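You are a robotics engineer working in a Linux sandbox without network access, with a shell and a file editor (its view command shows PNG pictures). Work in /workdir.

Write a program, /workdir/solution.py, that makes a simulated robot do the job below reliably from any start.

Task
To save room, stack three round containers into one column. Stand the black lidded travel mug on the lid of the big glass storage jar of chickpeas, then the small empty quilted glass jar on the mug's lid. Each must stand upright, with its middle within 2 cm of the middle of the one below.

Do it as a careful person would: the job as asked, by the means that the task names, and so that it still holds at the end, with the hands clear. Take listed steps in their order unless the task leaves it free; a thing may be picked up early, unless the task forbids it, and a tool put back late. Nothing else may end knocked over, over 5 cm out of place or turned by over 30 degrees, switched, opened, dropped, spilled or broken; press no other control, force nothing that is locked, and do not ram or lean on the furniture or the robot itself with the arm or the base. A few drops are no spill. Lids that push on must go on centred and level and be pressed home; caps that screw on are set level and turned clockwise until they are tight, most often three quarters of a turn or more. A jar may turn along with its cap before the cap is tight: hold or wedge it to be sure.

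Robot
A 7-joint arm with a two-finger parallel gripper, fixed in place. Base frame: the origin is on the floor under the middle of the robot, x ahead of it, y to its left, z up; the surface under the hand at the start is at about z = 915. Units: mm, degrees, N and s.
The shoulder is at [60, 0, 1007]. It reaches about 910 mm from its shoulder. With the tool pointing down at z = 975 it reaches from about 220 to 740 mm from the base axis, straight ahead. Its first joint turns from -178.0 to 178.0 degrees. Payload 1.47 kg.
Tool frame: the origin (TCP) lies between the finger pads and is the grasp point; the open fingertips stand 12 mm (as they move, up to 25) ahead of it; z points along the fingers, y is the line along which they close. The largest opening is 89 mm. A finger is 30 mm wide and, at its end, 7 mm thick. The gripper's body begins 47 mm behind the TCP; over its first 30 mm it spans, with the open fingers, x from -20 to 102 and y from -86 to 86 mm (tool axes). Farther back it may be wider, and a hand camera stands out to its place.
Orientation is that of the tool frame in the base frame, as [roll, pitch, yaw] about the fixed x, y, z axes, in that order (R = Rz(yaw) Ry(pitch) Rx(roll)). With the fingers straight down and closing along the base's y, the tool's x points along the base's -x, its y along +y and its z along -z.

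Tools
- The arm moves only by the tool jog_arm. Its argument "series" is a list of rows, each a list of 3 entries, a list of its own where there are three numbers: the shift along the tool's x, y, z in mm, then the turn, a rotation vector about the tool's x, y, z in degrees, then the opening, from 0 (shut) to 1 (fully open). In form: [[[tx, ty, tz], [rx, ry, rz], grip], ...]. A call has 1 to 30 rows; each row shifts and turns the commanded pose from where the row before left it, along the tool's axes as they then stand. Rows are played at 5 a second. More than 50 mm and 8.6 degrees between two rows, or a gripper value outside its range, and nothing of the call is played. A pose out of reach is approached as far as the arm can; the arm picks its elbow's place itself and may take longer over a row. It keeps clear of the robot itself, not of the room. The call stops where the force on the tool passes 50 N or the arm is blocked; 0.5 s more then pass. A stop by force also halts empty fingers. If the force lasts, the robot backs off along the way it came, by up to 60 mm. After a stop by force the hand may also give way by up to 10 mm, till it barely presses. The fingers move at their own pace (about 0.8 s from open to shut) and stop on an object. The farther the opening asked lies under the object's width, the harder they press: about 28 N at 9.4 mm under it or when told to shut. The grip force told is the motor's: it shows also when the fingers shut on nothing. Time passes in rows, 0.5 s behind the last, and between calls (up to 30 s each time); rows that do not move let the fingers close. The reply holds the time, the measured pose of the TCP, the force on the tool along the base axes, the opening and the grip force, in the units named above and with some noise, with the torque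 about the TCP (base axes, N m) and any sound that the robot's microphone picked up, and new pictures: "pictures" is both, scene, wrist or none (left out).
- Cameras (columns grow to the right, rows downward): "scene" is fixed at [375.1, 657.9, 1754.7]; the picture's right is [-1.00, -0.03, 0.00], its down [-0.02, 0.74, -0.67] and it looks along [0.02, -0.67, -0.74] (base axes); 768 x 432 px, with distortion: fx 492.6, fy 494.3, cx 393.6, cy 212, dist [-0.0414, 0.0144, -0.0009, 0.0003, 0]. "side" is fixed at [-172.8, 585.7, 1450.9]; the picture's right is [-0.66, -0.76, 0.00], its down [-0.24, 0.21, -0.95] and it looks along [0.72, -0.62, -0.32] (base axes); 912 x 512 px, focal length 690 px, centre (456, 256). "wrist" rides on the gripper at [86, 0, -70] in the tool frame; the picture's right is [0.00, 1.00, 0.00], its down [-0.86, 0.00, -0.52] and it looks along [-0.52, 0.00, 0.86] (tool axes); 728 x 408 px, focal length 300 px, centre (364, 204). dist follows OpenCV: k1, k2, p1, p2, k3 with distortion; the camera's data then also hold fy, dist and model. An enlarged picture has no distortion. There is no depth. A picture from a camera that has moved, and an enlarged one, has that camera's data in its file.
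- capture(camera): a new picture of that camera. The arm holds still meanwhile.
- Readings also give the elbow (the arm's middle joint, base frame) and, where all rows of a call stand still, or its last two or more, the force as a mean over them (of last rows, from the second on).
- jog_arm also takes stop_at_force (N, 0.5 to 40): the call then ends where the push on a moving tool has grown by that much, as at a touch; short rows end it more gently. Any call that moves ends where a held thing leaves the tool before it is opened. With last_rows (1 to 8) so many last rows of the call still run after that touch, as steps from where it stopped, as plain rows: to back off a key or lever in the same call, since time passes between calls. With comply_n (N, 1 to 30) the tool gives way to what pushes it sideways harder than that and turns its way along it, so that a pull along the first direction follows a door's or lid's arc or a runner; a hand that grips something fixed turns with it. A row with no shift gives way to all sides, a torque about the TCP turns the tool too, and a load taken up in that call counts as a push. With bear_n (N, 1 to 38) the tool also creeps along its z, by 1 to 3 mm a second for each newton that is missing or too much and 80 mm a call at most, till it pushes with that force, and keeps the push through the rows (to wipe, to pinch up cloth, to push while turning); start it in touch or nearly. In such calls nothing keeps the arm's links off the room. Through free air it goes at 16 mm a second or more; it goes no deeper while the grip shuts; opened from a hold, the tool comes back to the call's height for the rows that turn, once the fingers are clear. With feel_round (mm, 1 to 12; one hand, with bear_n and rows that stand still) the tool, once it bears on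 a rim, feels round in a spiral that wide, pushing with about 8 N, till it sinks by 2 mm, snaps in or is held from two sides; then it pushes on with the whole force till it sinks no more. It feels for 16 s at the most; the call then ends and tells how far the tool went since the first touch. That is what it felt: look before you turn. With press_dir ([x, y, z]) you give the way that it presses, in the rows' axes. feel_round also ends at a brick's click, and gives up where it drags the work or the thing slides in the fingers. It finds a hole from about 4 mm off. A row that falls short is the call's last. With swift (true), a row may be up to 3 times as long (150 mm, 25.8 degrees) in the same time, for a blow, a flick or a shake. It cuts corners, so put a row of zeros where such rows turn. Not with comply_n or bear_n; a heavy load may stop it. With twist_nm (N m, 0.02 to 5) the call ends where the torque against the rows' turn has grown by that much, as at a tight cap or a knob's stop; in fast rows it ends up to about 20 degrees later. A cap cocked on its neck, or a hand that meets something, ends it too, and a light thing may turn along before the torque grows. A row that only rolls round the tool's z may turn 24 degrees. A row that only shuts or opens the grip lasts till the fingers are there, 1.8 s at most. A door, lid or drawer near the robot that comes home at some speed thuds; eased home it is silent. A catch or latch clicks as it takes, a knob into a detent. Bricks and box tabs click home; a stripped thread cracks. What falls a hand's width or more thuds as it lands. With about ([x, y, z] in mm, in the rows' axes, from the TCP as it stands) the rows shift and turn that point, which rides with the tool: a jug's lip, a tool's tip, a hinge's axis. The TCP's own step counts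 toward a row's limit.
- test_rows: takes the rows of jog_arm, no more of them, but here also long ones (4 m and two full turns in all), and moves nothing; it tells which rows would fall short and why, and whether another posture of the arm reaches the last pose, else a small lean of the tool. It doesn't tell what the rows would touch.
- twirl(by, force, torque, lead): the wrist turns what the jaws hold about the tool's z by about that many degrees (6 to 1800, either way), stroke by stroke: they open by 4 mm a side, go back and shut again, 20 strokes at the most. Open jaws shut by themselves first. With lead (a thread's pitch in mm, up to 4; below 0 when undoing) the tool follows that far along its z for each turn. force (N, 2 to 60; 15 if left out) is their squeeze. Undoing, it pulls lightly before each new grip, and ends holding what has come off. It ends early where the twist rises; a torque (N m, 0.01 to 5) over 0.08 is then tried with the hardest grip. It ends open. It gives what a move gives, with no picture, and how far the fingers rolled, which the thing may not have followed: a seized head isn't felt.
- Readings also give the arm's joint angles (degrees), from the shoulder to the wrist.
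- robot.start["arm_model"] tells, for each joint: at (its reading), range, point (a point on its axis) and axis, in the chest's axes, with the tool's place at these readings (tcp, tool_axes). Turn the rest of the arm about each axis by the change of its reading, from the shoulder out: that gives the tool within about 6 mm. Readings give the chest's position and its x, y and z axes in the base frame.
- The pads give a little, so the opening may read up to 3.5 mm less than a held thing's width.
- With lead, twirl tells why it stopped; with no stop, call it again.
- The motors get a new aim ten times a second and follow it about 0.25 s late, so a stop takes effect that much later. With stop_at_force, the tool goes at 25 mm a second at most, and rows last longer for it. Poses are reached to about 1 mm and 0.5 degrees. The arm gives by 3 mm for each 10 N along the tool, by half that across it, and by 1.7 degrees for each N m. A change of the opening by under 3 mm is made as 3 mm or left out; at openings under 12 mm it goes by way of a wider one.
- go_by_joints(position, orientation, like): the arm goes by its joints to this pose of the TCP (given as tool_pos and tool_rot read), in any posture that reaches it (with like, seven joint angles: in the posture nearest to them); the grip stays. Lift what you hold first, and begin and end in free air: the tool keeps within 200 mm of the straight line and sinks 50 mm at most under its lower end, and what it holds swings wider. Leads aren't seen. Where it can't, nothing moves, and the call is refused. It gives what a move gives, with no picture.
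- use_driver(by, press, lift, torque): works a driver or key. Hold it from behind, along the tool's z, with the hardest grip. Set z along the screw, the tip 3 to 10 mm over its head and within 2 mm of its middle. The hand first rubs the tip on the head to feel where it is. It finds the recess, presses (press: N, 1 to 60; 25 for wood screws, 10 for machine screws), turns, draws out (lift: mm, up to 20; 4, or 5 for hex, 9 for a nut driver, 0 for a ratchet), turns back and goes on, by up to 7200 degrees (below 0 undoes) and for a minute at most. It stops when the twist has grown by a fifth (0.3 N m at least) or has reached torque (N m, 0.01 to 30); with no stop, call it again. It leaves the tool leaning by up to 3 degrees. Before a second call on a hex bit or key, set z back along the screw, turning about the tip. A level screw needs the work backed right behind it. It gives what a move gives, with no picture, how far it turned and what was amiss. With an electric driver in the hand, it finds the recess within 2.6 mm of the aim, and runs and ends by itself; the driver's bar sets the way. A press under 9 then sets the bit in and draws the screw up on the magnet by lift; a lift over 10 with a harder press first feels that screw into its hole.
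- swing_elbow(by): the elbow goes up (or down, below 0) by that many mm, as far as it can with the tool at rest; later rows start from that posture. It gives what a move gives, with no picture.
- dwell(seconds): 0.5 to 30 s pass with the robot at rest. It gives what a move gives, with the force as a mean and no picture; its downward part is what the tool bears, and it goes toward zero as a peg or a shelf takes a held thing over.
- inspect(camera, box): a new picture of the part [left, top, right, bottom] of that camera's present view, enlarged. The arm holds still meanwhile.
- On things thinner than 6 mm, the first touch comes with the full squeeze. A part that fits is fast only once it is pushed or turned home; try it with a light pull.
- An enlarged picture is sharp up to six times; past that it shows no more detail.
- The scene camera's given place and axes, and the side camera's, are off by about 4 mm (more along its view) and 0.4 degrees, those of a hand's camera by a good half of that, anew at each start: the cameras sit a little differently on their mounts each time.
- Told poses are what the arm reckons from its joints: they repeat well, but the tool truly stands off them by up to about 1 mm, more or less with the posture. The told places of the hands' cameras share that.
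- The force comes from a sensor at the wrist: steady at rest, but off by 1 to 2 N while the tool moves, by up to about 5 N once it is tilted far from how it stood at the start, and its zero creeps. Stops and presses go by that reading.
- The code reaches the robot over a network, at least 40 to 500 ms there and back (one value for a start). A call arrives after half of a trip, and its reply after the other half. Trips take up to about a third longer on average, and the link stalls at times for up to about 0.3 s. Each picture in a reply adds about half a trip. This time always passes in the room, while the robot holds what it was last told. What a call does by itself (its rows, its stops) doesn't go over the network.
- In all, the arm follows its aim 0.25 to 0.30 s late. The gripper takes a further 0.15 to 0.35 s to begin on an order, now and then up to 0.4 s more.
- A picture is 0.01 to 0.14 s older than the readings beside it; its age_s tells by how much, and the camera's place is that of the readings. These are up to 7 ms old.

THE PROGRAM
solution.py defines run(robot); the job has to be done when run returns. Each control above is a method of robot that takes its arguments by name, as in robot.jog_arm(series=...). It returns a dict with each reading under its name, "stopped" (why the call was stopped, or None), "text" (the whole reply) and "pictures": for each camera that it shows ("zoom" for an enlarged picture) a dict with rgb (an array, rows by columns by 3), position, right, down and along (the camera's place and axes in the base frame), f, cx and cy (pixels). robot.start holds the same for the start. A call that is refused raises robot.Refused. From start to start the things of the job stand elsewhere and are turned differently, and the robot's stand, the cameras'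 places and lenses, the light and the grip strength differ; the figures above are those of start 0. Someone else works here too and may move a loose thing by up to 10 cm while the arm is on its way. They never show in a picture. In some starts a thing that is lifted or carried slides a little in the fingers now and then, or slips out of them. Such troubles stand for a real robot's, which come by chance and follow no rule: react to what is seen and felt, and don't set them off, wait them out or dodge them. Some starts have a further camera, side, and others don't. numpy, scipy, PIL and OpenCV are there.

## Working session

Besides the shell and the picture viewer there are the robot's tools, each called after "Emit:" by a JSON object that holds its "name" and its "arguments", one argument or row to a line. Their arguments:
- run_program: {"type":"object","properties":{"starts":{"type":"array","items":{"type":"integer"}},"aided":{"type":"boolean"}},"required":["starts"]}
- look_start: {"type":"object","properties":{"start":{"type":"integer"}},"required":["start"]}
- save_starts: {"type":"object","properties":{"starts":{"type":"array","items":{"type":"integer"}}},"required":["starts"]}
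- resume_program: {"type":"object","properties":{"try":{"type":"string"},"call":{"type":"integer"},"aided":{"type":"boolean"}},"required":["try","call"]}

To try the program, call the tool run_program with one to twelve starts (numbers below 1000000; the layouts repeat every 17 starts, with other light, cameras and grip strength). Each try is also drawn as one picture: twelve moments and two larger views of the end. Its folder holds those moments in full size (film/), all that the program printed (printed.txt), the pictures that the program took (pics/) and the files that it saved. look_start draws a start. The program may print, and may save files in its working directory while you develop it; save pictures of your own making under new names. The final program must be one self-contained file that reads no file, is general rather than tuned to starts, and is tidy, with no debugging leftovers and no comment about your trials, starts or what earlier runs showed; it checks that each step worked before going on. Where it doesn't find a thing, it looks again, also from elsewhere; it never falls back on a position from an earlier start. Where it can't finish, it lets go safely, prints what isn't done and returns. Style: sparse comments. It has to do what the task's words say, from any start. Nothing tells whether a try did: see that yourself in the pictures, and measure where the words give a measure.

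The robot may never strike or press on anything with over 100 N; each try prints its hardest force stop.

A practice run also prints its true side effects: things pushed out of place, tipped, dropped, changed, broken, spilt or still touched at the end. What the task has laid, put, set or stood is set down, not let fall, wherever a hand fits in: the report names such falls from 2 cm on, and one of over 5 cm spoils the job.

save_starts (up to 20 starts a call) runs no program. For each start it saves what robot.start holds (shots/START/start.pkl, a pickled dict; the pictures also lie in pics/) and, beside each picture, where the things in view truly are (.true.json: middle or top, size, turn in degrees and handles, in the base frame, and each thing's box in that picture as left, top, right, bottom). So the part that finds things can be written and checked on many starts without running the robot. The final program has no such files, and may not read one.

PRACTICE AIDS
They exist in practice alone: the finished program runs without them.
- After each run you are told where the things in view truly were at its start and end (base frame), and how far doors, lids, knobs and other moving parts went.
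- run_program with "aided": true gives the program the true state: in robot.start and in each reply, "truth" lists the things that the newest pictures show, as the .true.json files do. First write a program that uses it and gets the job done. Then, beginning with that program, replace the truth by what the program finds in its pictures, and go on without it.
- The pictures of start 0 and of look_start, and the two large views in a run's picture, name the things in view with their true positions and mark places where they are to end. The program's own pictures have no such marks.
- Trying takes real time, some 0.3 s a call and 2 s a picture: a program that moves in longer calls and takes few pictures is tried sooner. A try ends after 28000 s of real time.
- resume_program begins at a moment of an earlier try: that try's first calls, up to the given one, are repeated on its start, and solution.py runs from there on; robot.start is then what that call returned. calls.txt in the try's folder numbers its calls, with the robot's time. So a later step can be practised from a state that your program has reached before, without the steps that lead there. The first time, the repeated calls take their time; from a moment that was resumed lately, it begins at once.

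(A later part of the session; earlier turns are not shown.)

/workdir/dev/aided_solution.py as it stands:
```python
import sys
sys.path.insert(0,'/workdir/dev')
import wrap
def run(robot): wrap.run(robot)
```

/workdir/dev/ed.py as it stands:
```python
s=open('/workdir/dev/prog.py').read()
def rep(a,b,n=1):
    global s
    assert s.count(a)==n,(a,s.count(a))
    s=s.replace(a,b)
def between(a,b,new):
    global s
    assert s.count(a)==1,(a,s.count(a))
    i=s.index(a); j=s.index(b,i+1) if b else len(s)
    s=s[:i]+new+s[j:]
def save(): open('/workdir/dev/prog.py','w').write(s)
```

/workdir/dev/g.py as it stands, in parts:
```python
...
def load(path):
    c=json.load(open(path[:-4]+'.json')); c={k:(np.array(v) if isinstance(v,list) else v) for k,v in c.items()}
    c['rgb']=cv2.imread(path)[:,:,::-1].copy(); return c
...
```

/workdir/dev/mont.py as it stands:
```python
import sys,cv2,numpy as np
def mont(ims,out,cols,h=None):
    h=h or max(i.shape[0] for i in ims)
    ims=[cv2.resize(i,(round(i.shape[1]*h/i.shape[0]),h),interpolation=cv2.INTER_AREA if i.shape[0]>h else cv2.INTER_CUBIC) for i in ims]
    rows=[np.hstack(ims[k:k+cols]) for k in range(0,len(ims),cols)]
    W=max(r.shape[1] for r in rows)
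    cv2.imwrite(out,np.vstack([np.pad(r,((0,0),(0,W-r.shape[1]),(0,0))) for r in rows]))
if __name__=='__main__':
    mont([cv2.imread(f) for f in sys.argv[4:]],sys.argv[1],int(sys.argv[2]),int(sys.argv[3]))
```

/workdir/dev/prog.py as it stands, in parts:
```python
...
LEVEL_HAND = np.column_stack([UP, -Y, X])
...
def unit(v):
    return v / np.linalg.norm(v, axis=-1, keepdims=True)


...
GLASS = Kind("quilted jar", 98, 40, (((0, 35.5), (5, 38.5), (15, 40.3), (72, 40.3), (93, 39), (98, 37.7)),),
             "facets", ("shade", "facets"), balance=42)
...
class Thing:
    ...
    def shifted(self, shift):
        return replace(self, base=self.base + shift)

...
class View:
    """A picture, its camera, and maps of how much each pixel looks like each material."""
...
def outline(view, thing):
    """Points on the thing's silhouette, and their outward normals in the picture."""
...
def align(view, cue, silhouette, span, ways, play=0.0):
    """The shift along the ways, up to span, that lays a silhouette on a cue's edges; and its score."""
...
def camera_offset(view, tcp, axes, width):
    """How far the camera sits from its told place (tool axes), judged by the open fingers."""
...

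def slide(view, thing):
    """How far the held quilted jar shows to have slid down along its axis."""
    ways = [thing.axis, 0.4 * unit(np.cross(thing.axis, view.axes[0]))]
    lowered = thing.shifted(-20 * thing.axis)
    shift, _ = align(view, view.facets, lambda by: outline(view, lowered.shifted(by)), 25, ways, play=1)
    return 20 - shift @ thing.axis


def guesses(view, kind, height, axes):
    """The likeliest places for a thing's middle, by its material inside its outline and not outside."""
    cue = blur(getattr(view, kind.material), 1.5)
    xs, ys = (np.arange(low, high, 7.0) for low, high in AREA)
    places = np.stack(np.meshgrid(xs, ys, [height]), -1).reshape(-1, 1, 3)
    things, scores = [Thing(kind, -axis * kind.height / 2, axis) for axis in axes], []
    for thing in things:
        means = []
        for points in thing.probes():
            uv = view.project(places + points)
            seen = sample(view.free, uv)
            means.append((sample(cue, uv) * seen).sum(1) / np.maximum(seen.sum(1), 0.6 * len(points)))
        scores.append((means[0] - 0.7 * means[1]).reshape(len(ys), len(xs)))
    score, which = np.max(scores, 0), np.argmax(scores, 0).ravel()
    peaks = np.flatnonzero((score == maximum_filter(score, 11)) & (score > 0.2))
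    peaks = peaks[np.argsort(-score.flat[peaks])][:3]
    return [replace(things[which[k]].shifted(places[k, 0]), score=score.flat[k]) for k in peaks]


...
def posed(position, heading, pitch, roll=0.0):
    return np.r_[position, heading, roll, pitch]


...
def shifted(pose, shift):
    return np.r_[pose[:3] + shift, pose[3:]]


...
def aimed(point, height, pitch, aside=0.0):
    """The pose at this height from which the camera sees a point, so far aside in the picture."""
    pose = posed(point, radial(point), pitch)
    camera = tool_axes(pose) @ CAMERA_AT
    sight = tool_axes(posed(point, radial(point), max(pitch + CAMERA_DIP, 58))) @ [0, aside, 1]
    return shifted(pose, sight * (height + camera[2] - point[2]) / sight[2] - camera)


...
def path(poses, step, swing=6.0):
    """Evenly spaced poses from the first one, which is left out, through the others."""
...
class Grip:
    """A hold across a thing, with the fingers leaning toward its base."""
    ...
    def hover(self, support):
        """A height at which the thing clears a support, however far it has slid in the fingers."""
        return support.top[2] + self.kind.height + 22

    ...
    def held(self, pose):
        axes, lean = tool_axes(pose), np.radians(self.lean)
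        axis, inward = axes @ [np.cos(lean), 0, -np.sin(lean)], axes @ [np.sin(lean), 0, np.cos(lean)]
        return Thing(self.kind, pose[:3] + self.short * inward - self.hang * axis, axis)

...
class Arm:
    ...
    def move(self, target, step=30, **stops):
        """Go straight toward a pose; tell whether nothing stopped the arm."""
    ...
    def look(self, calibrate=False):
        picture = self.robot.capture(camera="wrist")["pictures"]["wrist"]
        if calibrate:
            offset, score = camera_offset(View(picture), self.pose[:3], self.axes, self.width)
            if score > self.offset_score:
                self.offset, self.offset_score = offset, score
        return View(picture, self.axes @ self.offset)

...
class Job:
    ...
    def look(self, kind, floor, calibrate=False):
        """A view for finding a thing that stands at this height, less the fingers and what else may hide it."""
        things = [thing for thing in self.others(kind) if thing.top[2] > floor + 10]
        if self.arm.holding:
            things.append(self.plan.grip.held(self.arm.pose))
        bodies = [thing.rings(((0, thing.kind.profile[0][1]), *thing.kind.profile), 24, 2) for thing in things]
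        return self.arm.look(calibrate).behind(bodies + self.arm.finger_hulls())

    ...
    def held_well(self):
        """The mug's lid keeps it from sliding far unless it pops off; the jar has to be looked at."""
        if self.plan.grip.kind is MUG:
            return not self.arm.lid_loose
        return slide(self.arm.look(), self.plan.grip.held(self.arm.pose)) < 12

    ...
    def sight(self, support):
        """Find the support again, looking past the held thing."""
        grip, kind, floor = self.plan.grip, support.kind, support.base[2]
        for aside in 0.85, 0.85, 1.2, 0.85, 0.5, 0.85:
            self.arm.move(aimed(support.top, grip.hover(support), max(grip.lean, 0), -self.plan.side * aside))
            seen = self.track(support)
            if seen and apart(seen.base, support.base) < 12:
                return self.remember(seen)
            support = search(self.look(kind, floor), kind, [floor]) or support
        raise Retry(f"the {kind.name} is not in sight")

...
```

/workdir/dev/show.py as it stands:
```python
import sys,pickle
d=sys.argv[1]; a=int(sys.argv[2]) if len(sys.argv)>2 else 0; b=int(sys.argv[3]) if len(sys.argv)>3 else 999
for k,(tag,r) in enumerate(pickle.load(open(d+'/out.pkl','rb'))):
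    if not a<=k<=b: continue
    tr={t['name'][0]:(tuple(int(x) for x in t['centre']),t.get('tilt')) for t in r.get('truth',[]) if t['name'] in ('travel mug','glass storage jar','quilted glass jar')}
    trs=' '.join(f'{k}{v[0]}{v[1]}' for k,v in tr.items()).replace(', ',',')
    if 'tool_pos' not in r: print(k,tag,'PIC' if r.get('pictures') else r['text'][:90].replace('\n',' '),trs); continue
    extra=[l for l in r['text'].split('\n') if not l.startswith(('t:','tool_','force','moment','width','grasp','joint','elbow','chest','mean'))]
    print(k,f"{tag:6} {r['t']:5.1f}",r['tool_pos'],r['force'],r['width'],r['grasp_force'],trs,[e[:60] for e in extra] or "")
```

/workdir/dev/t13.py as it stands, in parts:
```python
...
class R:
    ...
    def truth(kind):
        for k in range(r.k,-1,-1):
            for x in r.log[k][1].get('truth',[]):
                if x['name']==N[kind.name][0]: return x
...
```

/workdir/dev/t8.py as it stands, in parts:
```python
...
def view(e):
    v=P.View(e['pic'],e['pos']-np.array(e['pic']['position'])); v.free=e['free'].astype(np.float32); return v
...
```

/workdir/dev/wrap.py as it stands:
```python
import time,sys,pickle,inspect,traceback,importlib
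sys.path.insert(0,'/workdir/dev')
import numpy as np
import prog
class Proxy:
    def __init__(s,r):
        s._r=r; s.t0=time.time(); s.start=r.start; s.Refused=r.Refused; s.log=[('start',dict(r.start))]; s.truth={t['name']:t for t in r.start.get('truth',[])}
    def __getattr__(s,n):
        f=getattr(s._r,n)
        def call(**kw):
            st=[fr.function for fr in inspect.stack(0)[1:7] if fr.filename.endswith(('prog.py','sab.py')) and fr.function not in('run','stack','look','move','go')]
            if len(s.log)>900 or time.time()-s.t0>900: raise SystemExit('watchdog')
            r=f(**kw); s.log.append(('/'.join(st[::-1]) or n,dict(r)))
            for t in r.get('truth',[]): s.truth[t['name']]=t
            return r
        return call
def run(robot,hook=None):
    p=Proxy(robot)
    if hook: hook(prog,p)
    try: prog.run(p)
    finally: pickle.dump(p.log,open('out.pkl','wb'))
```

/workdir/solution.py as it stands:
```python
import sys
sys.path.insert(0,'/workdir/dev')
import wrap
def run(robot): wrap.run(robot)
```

```bash
cd /workdir/dev; cat > t20.py <<'EOF'
import sys,glob,pickle,numpy as np,prog
from prog import *
np.set_printoptions(precision=0,suppress=True,linewidth=200)
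out=[]
for f in sorted(glob.glob('../runs/0[2-9]*/out.pkl')):
    log=pickle.load(open(f,'rb')); run=f.split('/')[2]
    last=None; truth={}; off=np.zeros(3); done=0; grasp=None
    for k,(tag,r) in enumerate(log):
        if 'tool_pos' in r: last=r
        for t in r.get('truth',[]): truth[t['name']]=t
        if last is None or 'quilted glass jar' not in truth: continue
        axes=Rotation.from_euler('xyz',last['tool_rot'],degrees=True).as_matrix(); pos=np.array(last['tool_pos'])
        g=truth['quilted glass jar']
        if tag=='pick/fingers/stay':
            pitch=np.degrees(np.arctan2(-axes[2,2],axes[2,0])); rel=(np.array(g['centre'])-pos)@axes
            lean=round((pitch-90)/8)*8 if g['tilt']>45 else round(pitch/5)*5
            grasp=None if np.linalg.norm(rel)>60 else (Grip(GLASS,55,lean) if g['tilt']<45 else Grip(GLASS,55,lean,5) if run<'037' else Grip(GLASS,42,lean,min(abs(lean),5)))
        p=(r.get('pictures') or {}).get('wrist')
        if p is None or k==0: continue
        if last['width']>86 and not done:
            o,s=camera_offset(View(p),pos,axes,last['width']); done=1
            if s>.3: off=o
        if tag.endswith('held_well') and grasp:
            turn, roll, pitch = Rotation.from_matrix(axes @ LEVEL_HAND.T).as_euler("ZXY", degrees=True)
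            h=grasp.held(posed(pos,turn,pitch,roll)); v=View(p,axes@off)
            ways = [h.axis, 0.4 * unit(np.cross(h.axis, v.axes[0]))]; lo=h.shifted(-20*h.axis)
            sh,sc=align(v,v.facets,lambda by:outline(v,lo.shifted(by)),25,ways,play=1)
            e=np.array(g['centre'])-h.middle
            print(run,k,tag[:5],grasp.lean,'true slide %.0f off %.0f tilt %.0f'%(-e@h.axis,np.linalg.norm(e-(e@h.axis)*h.axis),g['tilt']-np.degrees(np.arccos(np.clip(h.axis[2],-1,1)))),'| seen %.0f side %.0f score %.2f'%(20-sh@h.axis,sh@unit(ways[1]),sc))
EOF
python t20.py > /tmp/t20.txt; wc -l /tmp/t20.txt; sort -k17 -n /tmp/t20.txt | head -50; echo; grep -v " [45][05] true" /tmp/t20.txt
```

```text
44 /tmp/t20.txt
021_start115 54 pick/ 50 true slide 1 off 1 tilt 1 | seen 1 side 3 score 0.68
021_start115 58 place 50 true slide -0 off 0 tilt 1 | seen 1 side 2 score 0.51
021_start14 57 pick/ 45 true slide 1 off 1 tilt 1 | seen 1 side 2 score 0.65
021_start14 61 place 45 true slide 1 off 1 tilt -0 | seen 1 side 2 score 0.68
021_start16 108 pick/ 50 true slide 1 off 2 tilt -0 | seen 2 side 3 score 0.66
021_start16 112 place 50 true slide 2 off 2 tilt -0 | seen 3 side 4 score 0.59
021_start16 79 pick/ 8 true slide -1 off 3 tilt -3 | seen -2 side 1 score 0.60
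021_start16 86 place 8 true slide -1 off 5 tilt 10 | seen -2 side 1 score 0.35
021_start25 44 pick/ 50 true slide 1 off 0 tilt 1 | seen 1 side 1 score 0.56
021_start25 48 place 50 true slide 1 off 1 tilt 1 | seen 1 side 2 score 0.45
021_start3 62 pick/ 50 true slide 4 off 1 tilt 1 | seen 3 side 0 score 0.65
021_start3 66 place 50 true slide 3 off 1 tilt 1 | seen 2 side 0 score 0.53
021_start30 55 pick/ 50 true slide 0 off 1 tilt 1 | seen -0 side 2 score 0.74
021_start30 59 place 50 true slide 1 off 1 tilt -0 | seen 0 side 1 score 0.67
021_start36 43 pick/ 50 true slide -1 off 1 tilt -0 | seen 0 side 2 score 0.70
021_start36 47 place 50 true slide -0 off 2 tilt 1 | seen 1 side 1 score 0.54
021_start47 44 pick/ 50 true slide 1 off 1 tilt -0 | seen 1 side 2 score 0.71
021_start47 48 place 50 true slide 2 off 1 tilt -0 | seen 2 side 2 score 0.61
021_start62 43 pick/ 50 true slide 1 off 1 tilt -0 | seen 2 side 2 score 0.70
021_start76 44 pick/ 50 true slide 0 off 1 tilt 1 | seen 0 side 3 score 0.65
021_start76 48 place 50 true slide 0 off 2 tilt -0 | seen 1 side 3 score 0.70
026_start3 49 pick/ -16 true slide 1 off 1 tilt -1 | seen -1 side -3 score 0.60
026_start3 56 place -16 true slide 2 off 1 tilt -9 | seen -4 side -3 score 0.44
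027_start47 49 pick/ -16 true slide 1 off 1 tilt -0 | seen -0 side -1 score 0.54
027_start47 59 place -16 true slide 2 off 2 tilt -1 | seen -0 side -2 score 0.48
029_start76 51 pick/ 0 true slide -1 off 1 tilt -0 | seen -1 side -2 score 0.65
029_start76 58 place 0 true slide 0 off 5 tilt 11 | seen -3 side 1 score 0.43
029_start76 80 pick/ 50 true slide 1 off 0 tilt -0 | seen 0 side 2 score 0.75
029_start76 84 place 50 true slide 4 off 0 tilt 1 | seen 4 side 1 score 0.74
033_start30 105 pick/ 8 true slide -1 off 0 tilt -0 | seen -2 side -2 score 0.70
033_start30 112 place 8 true slide 8 off 1 tilt 8 | seen 5 side -4 score 0.41
033_start30 77 pick/ 8 true slide 1 off 1 tilt -1 | seen -1 side 0 score 0.64
034_start115 51 pick/ 8 true slide 2 off 3 tilt -1 | seen 1 side 0 score 0.60
034_start115 58 place 8 true slide 5 off 3 tilt 7 | seen 1 side -0 score 0.50
035_start76 53 pick/ 8 true slide -1 off 1 tilt -0 | seen -2 side -0 score 0.69
036_start3 51 pick/ 8 true slide 1 off 0 tilt -1 | seen -0 side -0 score 0.62
036_start3 58 place 8 true slide 3 off 5 tilt 9 | seen 0 side 1 score 0.38
036_start3 94 pick/ 50 true slide 1 off 1 tilt 1 | seen 1 side 3 score 0.71
036_start3 98 place 50 true slide 1 off 2 tilt 1 | seen 1 side 3 score 0.53
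037_start115 142 pick/ 0 true slide 1 off 4 tilt -1 | seen -0 side 2 score 0.60
037_start115 149 place 0 true slide 1 off 4 tilt 2 | seen -1 side 3 score 0.55
037_start115 79 pick/ 0 true slide 1 off 19 tilt -28 | seen 4 side 1 score 0.21
038_start3 51 pick/ 0 true slide 0 off 1 tilt -1 | seen -1 side 1 score 0.60
038_start3 58 place 0 true slide -0 off 1 tilt 1 | seen -2 side 0 score 0.55

021_start16 79 pick/ 8 true slide -1 off 3 tilt -3 | seen -2 side 1 score 0.60
021_start16 86 place 8 true slide -1 off 5 tilt 10 | seen -2 side 1 score 0.35
026_start3 49 pick/ -16 true slide 1 off 1 tilt -1 | seen -1 side -3 score 0.60
026_start3 56 place -16 true slide 2 off 1 tilt -9 | seen -4 side -3 score 0.44
027_start47 49 pick/ -16 true slide 1 off 1 tilt -0 | seen -0 side -1 score 0.54
027_start47 59 place -16 true slide 2 off 2 tilt -1 | seen -0 side -2 score 0.48
029_start76 51 pick/ 0 true slide -1 off 1 tilt -0 | seen -1 side -2 score 0.65
029_start76 58 place 0 true slide 0 off 5 tilt 11 | seen -3 side 1 score 0.43
033_start30 77 pick/ 8 true slide 1 off 1 tilt -1 | seen -1 side 0 score 0.64
033_start30 105 pick/ 8 true slide -1 off 0 tilt -0 | seen -2 side -2 score 0.70
033_start30 112 place 8 true slide 8 off 1 tilt 8 | seen 5 side -4 score 0.41
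034_start115 51 pick/ 8 true slide 2 off 3 tilt -1 | seen 1 side 0 score 0.60
034_start115 58 place 8 true slide 5 off 3 tilt 7 | seen 1 side -0 score 0.50
035_start76 53 pick/ 8 true slide -1 off 1 tilt -0 | seen -2 side -0 score 0.69
036_start3 51 pick/ 8 true slide 1 off 0 tilt -1 | seen -0 side -0 score 0.62
036_start3 58 place 8 true slide 3 off 5 tilt 9 | seen 0 side 1 score 0.38
037_start115 79 pick/ 0 true slide 1 off 19 tilt -28 | seen 4 side 1 score 0.21
037_start115 142 pick/ 0 true slide 1 off 4 tilt -1 | seen -0 side 2 score 0.60
037_start115 149 place 0 true slide 1 off 4 tilt 2 | seen -1 side 3 score 0.55
038_start3 51 pick/ 0 true slide 0 off 1 tilt -1 | seen -1 side 1 score 0.60
038_start3 58 place 0 true slide -0 off 1 tilt 1 | seen -2 side 0 score 0.55
```

```bash
cd /workdir/dev; cat > t21.py <<'EOF'
import sys,glob,pickle,numpy as np,prog
from prog import *
out=[]
for f in sorted(glob.glob('../runs/0[01]*/out.pkl')):
    log=pickle.load(open(f,'rb')); run=f.split('/')[2]
    if not isinstance(log,list) or any(len(e)!=2 for e in log): continue
    last=None; truth={}; off=np.zeros(3); done=0; lean=None
    for k,(tag,r) in enumerate(log):
        if 'tool_pos' in r: last=r
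        for t in r.get('truth',[]): truth[t['name']]=t
        p=(r.get('pictures') or {}).get('wrist')
        if last is None or 'quilted glass jar' not in truth or p is None or k==0: continue
        axes=Rotation.from_euler('xyz',last['tool_rot'],degrees=True).as_matrix(); pos=np.array(last['tool_pos']); g=truth['quilted glass jar']
        if last['width']>86 and not done:
            o,s=camera_offset(View(p),pos,axes,last['width']); done=1
            if s>.3: off=o
        if 70<last['width']<83 and last['grasp_force']>8 and np.linalg.norm(g['centre']-pos)<70 and g['tilt']<5:
            turn, roll, pitch = Rotation.from_matrix(axes @ LEVEL_HAND.T).as_euler("ZXY", degrees=True)
            h=Grip(GLASS,55,round(pitch)).held(posed(pos,turn,pitch,roll)); v=View(p,axes@off)
            ways = [h.axis, 0.4 * unit(np.cross(h.axis, v.axes[0]))]; lo=h.shifted(-20*h.axis)
            sh,sc=align(v,v.facets,lambda by:outline(v,lo.shifted(by)),25,ways,play=1)
            e=np.array(g['centre'])-h.middle
            out.append((round(float(sc),2),run,k,tag,round(pitch),round(-e@h.axis),round(20-sh@h.axis)))
print(len(out)); 
for o in sorted(out)[:12]: print(o)
EOF
python t21.py
```

```text
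130
(0.43, '012_start52', 44, 'place/sight/track', 50, 1, 0)
(0.45, '012_start98', 44, 'place/sight/track', 50, -1, 2)
(0.51, '005_start13', 31, 'down', 50, 1, 2)
(0.52, '006_start5', 27, 'carry', 50, 1, 1)
(0.52, '008_start46', 47, 'place/sight/track', 55, 0, 2)
(0.53, '012_start81', 54, 'place/sight/track', 50, -1, 0)
(0.54, '006_start5', 26, 'side', 50, 2, 1)
(0.54, '006_start5', 29, 'down', 50, 1, 1)
(0.55, '004_start0', 28, 'carry', 48, 0, 0)
(0.55, '004_start0', 29, 'hover', 48, -1, 0)
(0.55, '012_start64', 101, 'place/sight/track', 50, 0, 2)
(0.56, '004_start0', 27, 'up', 48, 0, 0)
```

```bash
cd /workdir/dev; cat > /tmp/e2.py <<'EOF'
import sys; sys.path.insert(0,'/workdir/dev')
from ed import *
between("def slide(view, thing):","def guesses(",'''def sits_right(view, thing):
    """Whether the held quilted jar shows where it was gripped, neither turned nor slid far down."""
    ways = [thing.axis, 0.4 * unit(np.cross(thing.axis, view.axes[0]))]
    lowered = thing.shifted(-20 * thing.axis)
    shift, score = align(view, view.facets, lambda by: outline(view, lowered.shifted(by)), 25, ways, play=1)
    return score > 0.28 and shift @ thing.axis > 8


''')
rep("return slide(self.arm.look(), self.plan.grip.held(self.arm.pose)) < 12","return sits_right(self.arm.look(), self.plan.grip.held(self.arm.pose))")
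save()
EOF
python /tmp/e2.py && python -c "import prog"; for s in 023_start62:28 023_start66:53 024_start30:43 024_start62:16 025_start30:103 025_start62:122 021_start64:46; do d=${s%:*}; k=${s#*:}; echo $s; python show.py ../runs/$d $k $k | cut -c1-200; done
```

```text
023_start62:28
28 jog_arm  54.7 [478.4, -199.8, 1302.1] [-0.1, -0.3, 0.0] 88.8 0.1 t(378,351,991)0 g(474,53,997)0 q(504,-382,955)89 
023_start66:53
53 jog_arm  92.5 [381.1, -130.7, 1173.0] [-0.2, -0.1, 0.4] 88.9 0.0 t(499,372,991)0 g(435,37,997)0 q(496,-196,955)89 
024_start30:43
43 jog_arm  78.4 [383.4, -80.8, 1174.0] [-0.3, 0.1, -0.3] 88.9 0.2 t(424,248,991)0 g(651,-41,997)0 q(521,-133,955)89 
024_start62:16
16 jog_arm  32.3 [457.1, -207.3, 1153.8] [-0.1, -0.1, 0.0] 88.8 0.0 t(378,351,991)0 g(474,53,997)0 q(421,-288,955)89 
025_start30:103
103 jog_arm 190.2 [419.4, -34.2, 1114.7] [-0.5, -0.5, 0.1] 88.9 0.1 t(424,248,991)0 g(651,-41,997)0 q(422,128,955)89 
025_start62:122
122 jog_arm 236.2 [401.0, -352.1, 1137.3] [-0.2, -0.6, 0.4] 88.8 0.0 t(378,351,991)0 g(474,53,997)0 q(390,-273,955)89 
021_start64:46
46 free_hand  94.1 [367.6, -93.1, 1390.1] [0.4, -0.4, -0.2] 88.8 0.0 t(653,-37,1171)0 g(651,-41,997)0 q(380,-160,955)89 
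```

Emit:
{"name": "resume_program", "arguments": {
  "try": "023_start62",
  "call": 28,
  "aided": true
}}

```text
start 62: the program ran to its end; ended at 188 s after 70 calls; force stops 0; side effects: none; picture: runs/039_start62/film.png
truly, at the start (base frame, mm): travel mug middle [378.0, 351.0, 991.0], turned -128.0 degrees; glass storage jar middle [474.0, 53.0, 997.0], turned 100.0 degrees; quilted glass jar middle [499.0, -293.0, 964.0], turned 14.0 degrees; lid middle [474.0, 53.0, 1082.0], turned 100.0 degrees; lid middle [378.0, 351.0, 1075.0], turned -128.0 degrees
truly, at the end (base frame, mm): travel mug middle [468.0, 60.0, 1171.0], turned -166.0 degrees; glass storage jar middle [474.0, 53.0, 997.0], turned 100.0 degrees; quilted glass jar middle [471.0, 60.0, 1319.0], turned 144.0 degrees; lid middle [468.0, 60.0, 1255.0], turned -166.0 degrees; lid middle [474.0, 53.0, 1082.0], turned 100.0 degrees
truly, parts that move: kettle switch turns from 0 (shut) to 14 (open) degrees: 0 at the start, 0 to 0 on the way, 0 at the end; top drawer slides from 0 (shut) to 575 (open) mm: 0 at the start, 0 to 0 on the way, 0 at the end
Done: the travel mug stands on the storage jar, 7 mm off its middle.
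Done: the quilted jar stands on the travel mug, 1 mm off its middle.
```

Emit:
{"name": "resume_program", "arguments": {
  "try": "023_start66",
  "call": 53,
  "aided": true
}}

```text
start 66: the program ran to its end; ended at 266 s after 110 calls; force stops 0; side effects: none; picture: runs/040_start66/film.png
truly, at the start (base frame, mm): travel mug middle [499.0, 372.0, 991.0], turned -7.0 degrees; glass storage jar middle [435.0, 37.0, 997.0], turned -160.0 degrees; quilted glass jar middle [413.0, -117.0, 964.0], turned -26.0 degrees; lid middle [435.0, 37.0, 1082.0], turned -160.0 degrees; lid middle [499.0, 372.0, 1075.0], turned -7.0 degrees
truly, at the end (base frame, mm): travel mug middle [435.0, 38.0, 1171.0], turned -52.0 degrees; glass storage jar middle [435.0, 37.0, 997.0], turned -160.0 degrees; quilted glass jar middle [436.0, 38.0, 1319.0], turned 0.0 degrees; lid middle [435.0, 38.0, 1255.0], turned -52.0 degrees; lid middle [435.0, 37.0, 1082.0], turned -160.0 degrees
truly, parts that move: kettle switch turns from 0 (shut) to 14 (open) degrees: 0 at the start, 0 to 0 on the way, 0 at the end
The quilted jar: it slipped out of the fingers.
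The quilted jar: it slid in the fingers.
Done: the travel mug stands on the storage jar, 2 mm off its middle.
Done: the quilted jar stands on the travel mug, 1 mm off its middle.
```

Emit:
{"name": "resume_program", "arguments": {
  "try": "024_start30",
  "call": 43,
  "aided": true
}}

```text
start 30: the program ran to its end; ended at 482 s after 249 calls; force stops 0; side effects: none; picture: runs/041_start30/film.png
truly, at the start (base frame, mm): travel mug middle [424.0, 248.0, 991.0], turned 24.0 degrees; glass storage jar middle [651.0, -41.0, 997.0], turned 12.0 degrees; quilted glass jar middle [413.0, -51.0, 964.0], turned 151.0 degrees; lid middle [424.0, 248.0, 1075.0], turned 24.0 degrees; lid middle [651.0, -41.0, 1082.0], turned 12.0 degrees
truly, at the end (base frame, mm): travel mug middle [647.0, -36.0, 1171.0], turned 17.0 degrees; glass storage jar middle [651.0, -41.0, 997.0], turned 12.0 degrees; quilted glass jar middle [647.0, -33.0, 1319.0], turned 41.0 degrees; lid middle [647.0, -36.0, 1255.0], turned 17.0 degrees
truly, parts that move: top drawer slides from 0 (shut) to 575 (open) mm: 0 at the start, 0 to 0 on the way, 0 at the end; spray bottle trigger turns from 0 (shut) to 20 (open) degrees: -0 at the start, -0 to -0 on the way, -0 at the end; kettle switch turns from 0 (shut) to 14 (open) degrees: 0 at the start, 0 to 0 on the way, 0 at the end; kettle lid turns from 0 (shut) to 82 (open) degrees: -0 at the start, -0 to -0 on the way, -0 at the end
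The quilted jar: the travel mug is not in sight.
The quilted jar: it slipped out of the fingers.
The quilted jar: the travel mug is not in sight.
The quilted jar: it slipped out of the fingers.
Done: the travel mug stands on the storage jar, 9 mm off its middle.
Done: the quilted jar stands on the travel mug, 2 mm off its middle.
```

Emit:
{"name": "resume_program", "arguments": {
  "try": "024_start62",
  "call": 16,
  "aided": true
}}

```text
start 62: the program ran to its end; ended at 164 s after 69 calls; force stops 0; side effects: none; picture: runs/042_start62/film.png
truly, at the start (base frame, mm): travel mug middle [378.0, 351.0, 991.0], turned -128.0 degrees; glass storage jar middle [474.0, 53.0, 997.0], turned 100.0 degrees; quilted glass jar middle [499.0, -293.0, 964.0], turned 14.0 degrees; lid middle [474.0, 53.0, 1082.0], turned 100.0 degrees; lid middle [378.0, 351.0, 1075.0], turned -128.0 degrees
truly, at the end (base frame, mm): travel mug middle [474.0, 56.0, 1171.0], turned -167.0 degrees; glass storage jar middle [474.0, 53.0, 997.0], turned 100.0 degrees; quilted glass jar middle [478.0, 56.0, 1319.0], turned -168.0 degrees; lid middle [475.0, 56.0, 1255.0], turned -167.0 degrees; lid middle [474.0, 53.0, 1082.0], turned 100.0 degrees
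truly, parts that move: kettle switch turns from 0 (shut) to 14 (open) degrees: 0 at the start, 0 to 0 on the way, 0 at the end; top drawer slides from 0 (shut) to 575 (open) mm: 0 at the start, 0 to 0 on the way, 0 at the end
Done: the travel mug stands on the storage jar, 0 mm off its middle.
Done: the quilted jar stands on the travel mug, 2 mm off its middle.
```

```bash
cd /workdir/dev; python show.py ../runs/041_start30 46 70 | cut -c1-190; python t12.py ../runs/041_start30 50 72 refit
```

```text
46 pick   156.1 [515.3, -128.7, 1014.2] [-0.1, -0.6, -0.2] 88.9 0.0 t(647,-36,1171)0 g(651,-41,997)0 q(521,-133,955)89 
47 pick/track PIC t(647,-36,1171)0 g(651,-41,997)0 q(521,-133,955)89
48 pick   159.7 [515.4, -128.3, 954.5] [-0.2, -0.7, 0.0] 88.9 0.1 t(647,-36,1171)0 g(651,-41,997)0 q(521,-133,955)89 
49 pick/fingers/stay 161.7 [515.3, -128.2, 954.6] [-0.4, -0.2, 0.3] 79.1 26.1 t(647,-36,1171)0 g(651,-41,997)0 q(521,-133,954)89 
50 pick   164.6 [515.1, -127.7, 1055.2] [0.0, -0.1, -2.2] 79.1 25.7 t(647,-36,1171)0 g(651,-41,997)0 q(521,-132,1054)89 
51 pick/held_well PIC t(647,-36,1171)0 g(651,-41,997)0 q(521,-132,1054)89
52 pick/withdraw 166.5 [464.0, -115.8, 1129.5] [0.1, -0.2, -2.5] 79.1 25.7 t(647,-36,1171)0 g(651,-41,997)0 q(470,-120,1129)89 
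53 pick/withdraw 168.0 [463.9, -114.9, 1130.5] [0.3, -0.7, -2.0] 79.1 25.9 t(647,-36,1171)0 g(651,-41,997)0 q(471,-117,1130)89 
54 pick/withdraw 169.9 [463.4, -115.6, 1299.2] [0.5, 0.2, -1.9] 78.4 24.0 t(647,-36,1171)0 g(651,-41,997)0 q(470,-118,1300)56 
55 pick/withdraw 172.2 [463.4, -116.9, 1390.1] [-0.5, 0.2, -2.0] 78.4 24.5 t(647,-36,1171)0 g(651,-41,997)0 q(468,-118,1396)11 
56 place/sight 174.3 [576.4, -237.2, 1390.4] [-0.8, 0.3, -2.6] 78.4 23.5 t(647,-36,1171)0 g(651,-41,997)0 q(579,-237,1397)4 
57 place/sight/track PIC t(647,-36,1171)0 g(651,-41,997)0 q(579,-237,1397)4
58 place/sight PIC t(647,-36,1171)0 g(651,-41,997)0 q(579,-237,1397)4
59 place/sight 175.9 [576.1, -238.2, 1390.3] [-0.4, -0.2, -2.1] 78.4 25.2 t(647,-36,1171)0 g(651,-41,997)0 q(579,-238,1397)4 
60 place/sight/track PIC t(647,-36,1171)0 g(651,-41,997)0 q(579,-238,1397)4
61 place/sight PIC t(647,-36,1171)0 g(651,-41,997)0 q(579,-238,1397)4
62 place/sight 178.1 [571.7, -322.0, 1389.8] [-0.4, -0.1, -2.2] 78.4 24.5 t(647,-36,1171)0 g(651,-41,997)0 q(574,-322,1396)4 
63 place/sight/track PIC t(647,-36,1171)0 g(651,-41,997)0 q(574,-323,1396)4
64 place/sight PIC t(647,-36,1171)0 g(651,-41,997)0 q(574,-322,1396)4
65 place/sight 180.5 [576.3, -238.3, 1390.4] [-0.2, -0.1, -2.2] 78.4 24.0 t(647,-36,1171)0 g(651,-41,997)0 q(579,-238,1397)4 
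66 place/sight/track PIC t(647,-36,1171)0 g(651,-41,997)0 q(579,-238,1397)4
67 place/sight PIC t(647,-36,1171)0 g(651,-41,997)0 q(579,-238,1397)4
68 place/sight 183.3 [580.5, -153.2, 1389.8] [-0.2, -0.3, -2.1] 78.4 23.9 t(647,-36,1171)0 g(651,-41,997)0 q(583,-153,1396)4 
69 place/sight/track PIC t(647,-36,1171)0 g(651,-41,997)0 q(583,-153,1396)4
70 place/sight PIC t(647,-36,1171)0 g(651,-41,997)0 q(583,-153,1396)4
57 refit travel mug (array([-0.6,  0.6]), 'up', 0.22)
58 search travel mug None
60 refit travel mug (array([-0.6,  0.3]), 'up', 0.23)
61 search travel mug None
63 refit travel mug (array([-1.5,  0.6]), 'up', 0.08)
64 search travel mug None
66 refit travel mug (array([-0.1,  0. ]), 'up', 0.24)
67 search travel mug None
69 refit travel mug (array([-25.8, -25.1]), 'up', 0.0)
70 search travel mug None
72 refit travel mug (array([-0.6,  0.6]), 'up', 0.17)
The quilted jar: the travel mug is not in sight.
The quilted jar: it slipped out of the fingers.
The quilted jar: the travel mug is not in sight.
The quilted jar: it slipped out of the fingers.
Done: the travel mug stands on the storage jar, 9 mm off its middle.
Done: the quilted jar stands on the travel mug, 2 mm off its middle.
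```

View /tmp/v.png

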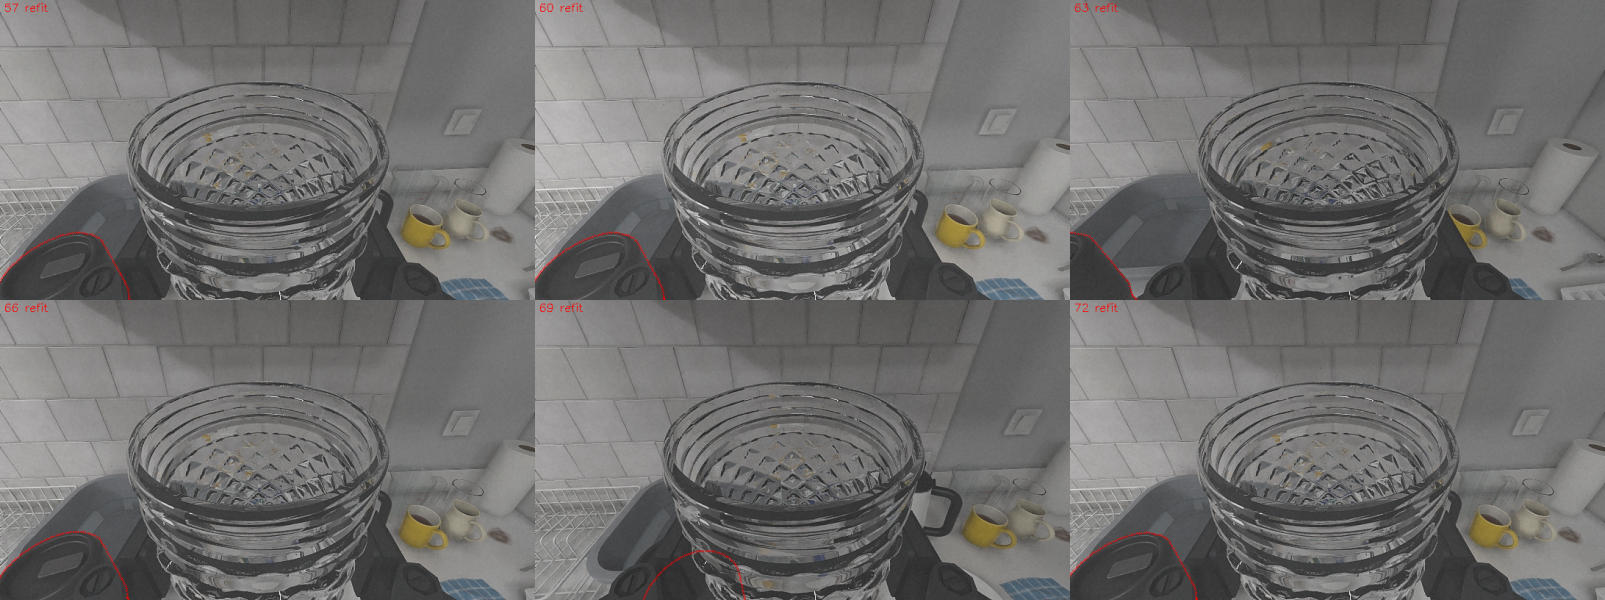

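```bash
cd /workdir/dev; cat > /tmp/e3.py <<'EOF'
import sys; sys.path.insert(0,'/workdir/dev')
from ed import *
rep('''        for aside in 0.85, 0.85, 1.2, 0.85, 0.5, 0.85:
            self.arm.move(aimed(support.top, grip.hover(support), max(grip.lean, 0), -self.plan.side * aside))
''','''        pitch = max(grip.lean, 27 if grip.kind is GLASS else 0)  # only the empty jar may be tipped for a better view
        for aside in 0.85, 0.85, 1.2, 0.85, 0.5, 0.85:
            self.arm.move(aimed(support.top, grip.hover(support), pitch, -self.plan.side * aside))
''')
save()
EOF
python /tmp/e3.py && python -c "import prog"; python show.py ../runs/039_start62 14 29 | cut -c1-190; python t12.py ../runs/039_start62 4 29 refit 2>&1 | head
```

```text
14 pick    76.7 [377.1, 351.3, 1048.7] [-0.2, -0.4, 0.4] 88.8 0.0 t(378,351,991)0 g(474,53,997)0 q(504,-382,955)89 
15 pick/fingers/stay  79.0 [377.3, 350.5, 1048.8] [-0.4, -0.9, 0.6] 78.0 27.1 t(378,351,992)0 g(474,53,997)0 q(504,-382,955)89 
16 pick    82.6 [376.7, 351.1, 1179.8] [-0.3, -0.5, -2.5] 77.2 26.7 t(378,352,1119)1 g(474,53,997)0 q(504,-382,955)89 
17 pick/withdraw  84.9 [274.1, 345.1, 1328.6] [-0.4, -0.4, -2.4] 77.2 26.7 t(276,346,1268)1 g(474,53,997)0 q(504,-382,955)89 
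18 place/sight  86.3 [331.8, 320.5, 1292.0] [-0.7, -0.6, -2.3] 77.2 26.5 t(334,322,1231)1 g(474,53,997)0 q(504,-382,955)89 
19 place/sight/track PIC t(334,322,1231)1 g(474,53,997)0 q(504,-382,955)89
20 place   89.6 [472.2, 56.0, 1293.1] [-0.5, -0.2, -2.3] 77.2 26.0 t(468,60,1231)0 g(474,53,997)0 q(504,-382,955)89 
21 place/set_down  92.6 [472.5, 55.7, 1253.2] [-0.4, -0.4, -2.2] 77.2 25.7 t(468,60,1192)0 g(474,53,997)0 q(504,-382,955)89 
22 place/set_down  99.2 [472.0, 56.1, 1233.0] [0.6, 0.1, 0.4] 77.2 25.9 t(468,60,1171)0 g(474,53,997)0 q(504,-382,955)89 ['stopped in row 29: the force on the tool changed by as much ']
23 place/set_down 100.9 [472.2, 56.2, 1232.9] [0.2, -0.1, 1.2] 77.2 26.5 t(468,60,1171)0 g(474,53,997)0 q(504,-382,955)89 ['stopped in row 4: the force on the tool changed by as much a']
24 place/release/fingers/stay 102.7 [472.1, 56.2, 1232.9] [-0.4, -0.3, 0.5] 81.6 0.1 t(468,60,1171)0 g(474,53,997)0 q(504,-382,955)89 
25 place/release 103.9 [472.2, 56.1, 1228.3] [-0.5, -0.4, 0.5] 81.6 0.0 t(468,60,1171)0 g(474,53,997)0 q(504,-382,955)89 
26 place/release/fingers/stay 105.7 [471.9, 55.6, 1228.9] [-0.5, -0.4, 0.3] 88.8 0.0 t(468,60,1171)0 g(474,53,997)0 q(504,-382,955)89 
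27 place/release 108.1 [412.5, 101.6, 1228.5] [-0.5, -0.4, 0.6] 88.8 0.0 t(468,60,1171)0 g(474,53,997)0 q(504,-382,955)89 
28 place/track PIC t(468,60,1171)0 g(474,53,997)0 q(504,-382,955)89
29 place  111.3 [330.9, 34.6, 1329.9] [-0.1, -0.5, 0.4] 88.8 0.0 t(468,60,1171)0 g(474,53,997)0 q(504,-382,955)89 
4 search storage jar (array([-0.8, -0.2]), 'up', 0.78)
5 search travel mug (array([-0.3, -0.4]), 'up', 0.72)
11 refit travel mug (array([ 1.7, -0.7]), 'up', 0.63)
13 refit travel mug (array([ 2. , -0.4]), 'up', 0.58)
19 refit storage jar (array([0.9, 0.9]), 'up', 0.75)
28 refit travel mug (array([ 1.2, -1.5]), 'up', 0.4)
Done: the travel mug stands on the storage jar, 7 mm off its middle.
Done: the quilted jar stands on the travel mug, 1 mm off its middle.
```

Emit:
{"name": "resume_program", "arguments": {
  "try": "024_start30",
  "call": 43,
  "aided": true
}}

```text
start 30: the program ran to its end; ended at 206 s after 69 calls; force stops 0; side effects: none; picture: runs/043_start30/film.png
truly, at the start (base frame, mm): travel mug middle [424.0, 248.0, 991.0], turned 24.0 degrees; glass storage jar middle [651.0, -41.0, 997.0], turned 12.0 degrees; quilted glass jar middle [413.0, -51.0, 964.0], turned 151.0 degrees; lid middle [424.0, 248.0, 1075.0], turned 24.0 degrees; lid middle [651.0, -41.0, 1082.0], turned 12.0 degrees
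truly, at the end (base frame, mm): travel mug middle [652.0, -39.0, 1171.0], turned 11.0 degrees; glass storage jar middle [651.0, -41.0, 997.0], turned 12.0 degrees; quilted glass jar middle [652.0, -37.0, 1319.0], turned -147.0 degrees; lid middle [652.0, -39.0, 1255.0], turned 11.0 degrees
truly, parts that move: top drawer slides from 0 (shut) to 575 (open) mm: 0 at the start, 0 to 0 on the way, 0 at the end; spray bottle trigger turns from 0 (shut) to 20 (open) degrees: -0 at the start, -0 to -0 on the way, -0 at the end
Done: the travel mug stands on the storage jar, 3 mm off its middle.
Done: the quilted jar stands on the travel mug, 3 mm off its middle.
```

Emit:
{"name": "resume_program", "arguments": {
  "try": "025_start30",
  "call": 103,
  "aided": true
}}

```text
start 30: the program ran to its end; ended at 318 s after 69 calls; force stops 0; side effects: none; picture: runs/044_start30/film.png
truly, at the start (base frame, mm): travel mug middle [424.0, 248.0, 991.0], turned 24.0 degrees; glass storage jar middle [651.0, -41.0, 997.0], turned 12.0 degrees; quilted glass jar middle [413.0, -51.0, 964.0], turned 151.0 degrees; lid middle [424.0, 248.0, 1075.0], turned 24.0 degrees; lid middle [651.0, -41.0, 1082.0], turned 12.0 degrees
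truly, at the end (base frame, mm): travel mug middle [651.0, -38.0, 1171.0], turned 14.0 degrees; glass storage jar middle [651.0, -41.0, 997.0], turned 12.0 degrees; quilted glass jar middle [660.0, -40.0, 1319.0], turned 18.0 degrees; lid middle [651.0, -38.0, 1255.0], turned 14.0 degrees
truly, parts that move: spray bottle trigger turns from 0 (shut) to 20 (open) degrees: -0 at the start, -0 to -0 on the way, -0 at the end
Done: the travel mug stands on the storage jar, 5 mm off its middle.
Done: the quilted jar stands on the travel mug, 8 mm off its middle.
```

Emit:
{"name": "resume_program", "arguments": {
  "try": "025_start62",
  "call": 122,
  "aided": true
}}

```text
start 62: the program ran to its end; ended at 466 s after 106 calls; force stops 0; side effects: none; picture: runs/045_start62/film.png
truly, at the start (base frame, mm): travel mug middle [378.0, 351.0, 991.0], turned -128.0 degrees; glass storage jar middle [474.0, 53.0, 997.0], turned 100.0 degrees; quilted glass jar middle [499.0, -293.0, 964.0], turned 14.0 degrees; lid middle [474.0, 53.0, 1082.0], turned 100.0 degrees; lid middle [378.0, 351.0, 1075.0], turned -128.0 degrees
truly, at the end (base frame, mm): travel mug middle [473.0, 56.0, 1171.0], turned -166.0 degrees; glass storage jar middle [474.0, 53.0, 997.0], turned 100.0 degrees; quilted glass jar middle [474.0, 57.0, 1319.0], turned -98.0 degrees; lid middle [473.0, 56.0, 1255.0], turned -165.0 degrees; lid middle [474.0, 53.0, 1082.0], turned 100.0 degrees
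truly, parts that move: kettle switch turns from 0 (shut) to 14 (open) degrees: 0 at the start, 0 to 0 on the way, 0 at the end; top drawer slides from 0 (shut) to 575 (open) mm: 0 at the start, 0 to 0 on the way, 0 at the end
The travel mug: it slid in the fingers.
Done: the travel mug stands on the storage jar, 2 mm off its middle.
Done: the quilted jar stands on the travel mug, 1 mm off its middle.
```

```bash
cd /workdir; cp dev/prog.py solution.py; cp dev/prog.py dev/prog_v4.py
```

```text
(no output)
```

Emit:
{"name": "run_program", "arguments": {
  "starts": [203,204,205,206]
}}

```text
start 203: the program ran to its end; ended at 150 s after 96 calls; force stops 0; side effects: none; picture: runs/046_start203/film.png
truly, at the start (base frame, mm): travel mug middle [500.0, 307.0, 991.0], turned 109.0 degrees; glass storage jar middle [431.0, -40.0, 997.0], turned -159.0 degrees; quilted glass jar middle [431.0, -316.0, 964.0], turned 63.0 degrees; lid middle [431.0, -40.0, 1082.0], turned -159.0 degrees; lid middle [500.0, 307.0, 1075.0], turned 109.0 degrees
truly, at the end (base frame, mm): travel mug middle [433.0, -37.0, 1171.0], turned 64.0 degrees; glass storage jar middle [431.0, -40.0, 997.0], turned -159.0 degrees; quilted glass jar middle [436.0, -39.0, 1319.0], turned 97.0 degrees; lid middle [433.0, -37.0, 1255.0], turned 64.0 degrees; lid middle [431.0, -40.0, 1082.0], turned -159.0 degrees
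truly, parts that move: kettle switch turns from 0 (shut) to 14 (open) degrees: 0 at the start, 0 to 0 on the way, 0 at the end; kettle lid turns from 0 (shut) to 82 (open) degrees: -0 at the start, -0 to -0 on the way, -0 at the end
The quilted jar: it is no longer where it was seen.
The quilted jar: it slid in the fingers.
Done: the travel mug stands on the storage jar, 0 mm off its middle.
Done: the quilted jar stands on the travel mug, 3 mm off its middle.

start 204: the program ran to its end; ended at 121 s after 67 calls; force stops 0; side effects: none; picture: runs/046_start204/film.png
truly, at the start (base frame, mm): travel mug middle [501.0, 308.0, 991.0], turned -121.0 degrees; glass storage jar middle [486.0, 68.0, 997.0], turned 149.0 degrees; quilted glass jar middle [497.0, -121.0, 964.0], turned 165.0 degrees; lid middle [486.0, 68.0, 1082.0], turned 149.0 degrees; lid middle [501.0, 308.0, 1075.0], turned -121.0 degrees
truly, at the end (base frame, mm): travel mug middle [489.0, 66.0, 1171.0], turned -154.0 degrees; glass storage jar middle [486.0, 68.0, 997.0], turned 149.0 degrees; quilted glass jar middle [489.0, 64.0, 1319.0], turned -169.0 degrees; lid middle [489.0, 66.0, 1255.0], turned -154.0 degrees; lid middle [486.0, 68.0, 1082.0], turned 149.0 degrees
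truly, parts that move: kettle switch turns from 0 (shut) to 14 (open) degrees: 0 at the start, 0 to 0 on the way, 0 at the end; spray bottle trigger turns from 0 (shut) to 20 (open) degrees: -0 at the start, -0 to -0 on the way, -0 at the end
The quilted jar: it is no longer where it was seen.
Done: the travel mug stands on the storage jar, 3 mm off its middle.
Done: the quilted jar stands on the travel mug, 1 mm off its middle.

start 205: the program ran to its end; ended at 120 s after 70 calls; force stops 0; side effects: none; picture: runs/046_start205/film.png
truly, at the start (base frame, mm): travel mug middle [458.0, 302.0, 991.0], turned -15.0 degrees; glass storage jar middle [593.0, -13.0, 997.0], turned 20.0 degrees; quilted glass jar middle [518.0, -335.0, 964.0], turned 13.0 degrees; lid middle [458.0, 302.0, 1075.0], turned -15.0 degrees
truly, at the end (base frame, mm): travel mug middle [594.0, -14.0, 1171.0], turned -38.0 degrees; glass storage jar middle [593.0, -13.0, 997.0], turned 20.0 degrees; quilted glass jar middle [595.0, -16.0, 1319.0], turned 48.0 degrees; lid middle [594.0, -14.0, 1255.0], turned -38.0 degrees; lid middle [593.0, -13.0, 1082.0], turned 20.0 degrees
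truly, parts that move: top drawer slides from 0 (shut) to 575 (open) mm: 0 at the start, 0 to 0 on the way, 0 at the end; kettle switch turns from 0 (shut) to 14 (open) degrees: 0 at the start, 0 to 0 on the way, 0 at the end; kettle lid turns from 0 (shut) to 82 (open) degrees: -0 at the start, -0 to -0 on the way, -0 at the end
The quilted jar: it is no longer where it was seen.
Done: the travel mug stands on the storage jar, 3 mm off its middle.
Done: the quilted jar stands on the travel mug, 1 mm off its middle.

start 206: the program ran to its end; ended at 119 s after 58 calls; force stops 0; side effects: none; picture: runs/046_start206/film.png
truly, at the start (base frame, mm): travel mug middle [516.0, 251.0, 991.0], turned 30.0 degrees; glass storage jar middle [510.0, -57.0, 997.0], turned -81.0 degrees; quilted glass jar middle [611.0, -388.0, 964.0], turned -70.0 degrees; lid middle [510.0, -57.0, 1082.0], turned -81.0 degrees; lid middle [516.0, 251.0, 1075.0], turned 30.0 degrees
truly, at the end (base frame, mm): travel mug middle [509.0, -56.0, 1171.0], turned -10.0 degrees; glass storage jar middle [510.0, -57.0, 997.0], turned -81.0 degrees; quilted glass jar middle [511.0, -57.0, 1319.0], turned -41.0 degrees; lid middle [509.0, -56.0, 1255.0], turned -10.0 degrees; lid middle [510.0, -57.0, 1082.0], turned -81.0 degrees
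truly, parts that move: kettle switch turns from 0 (shut) to 14 (open) degrees: 0 at the start, 0 to 0 on the way, 0 at the end; kettle lid turns from 0 (shut) to 82 (open) degrees: -0 at the start, -0 to -0 on the way, -0 at the end
Done: the travel mug stands on the storage jar, 3 mm off its middle.
Done: the quilted jar stands on the travel mug, 1 mm off its middle.
```

```bash
cd /workdir; cp dev/aided_solution.py solution.py
```

```text
(no output)
```

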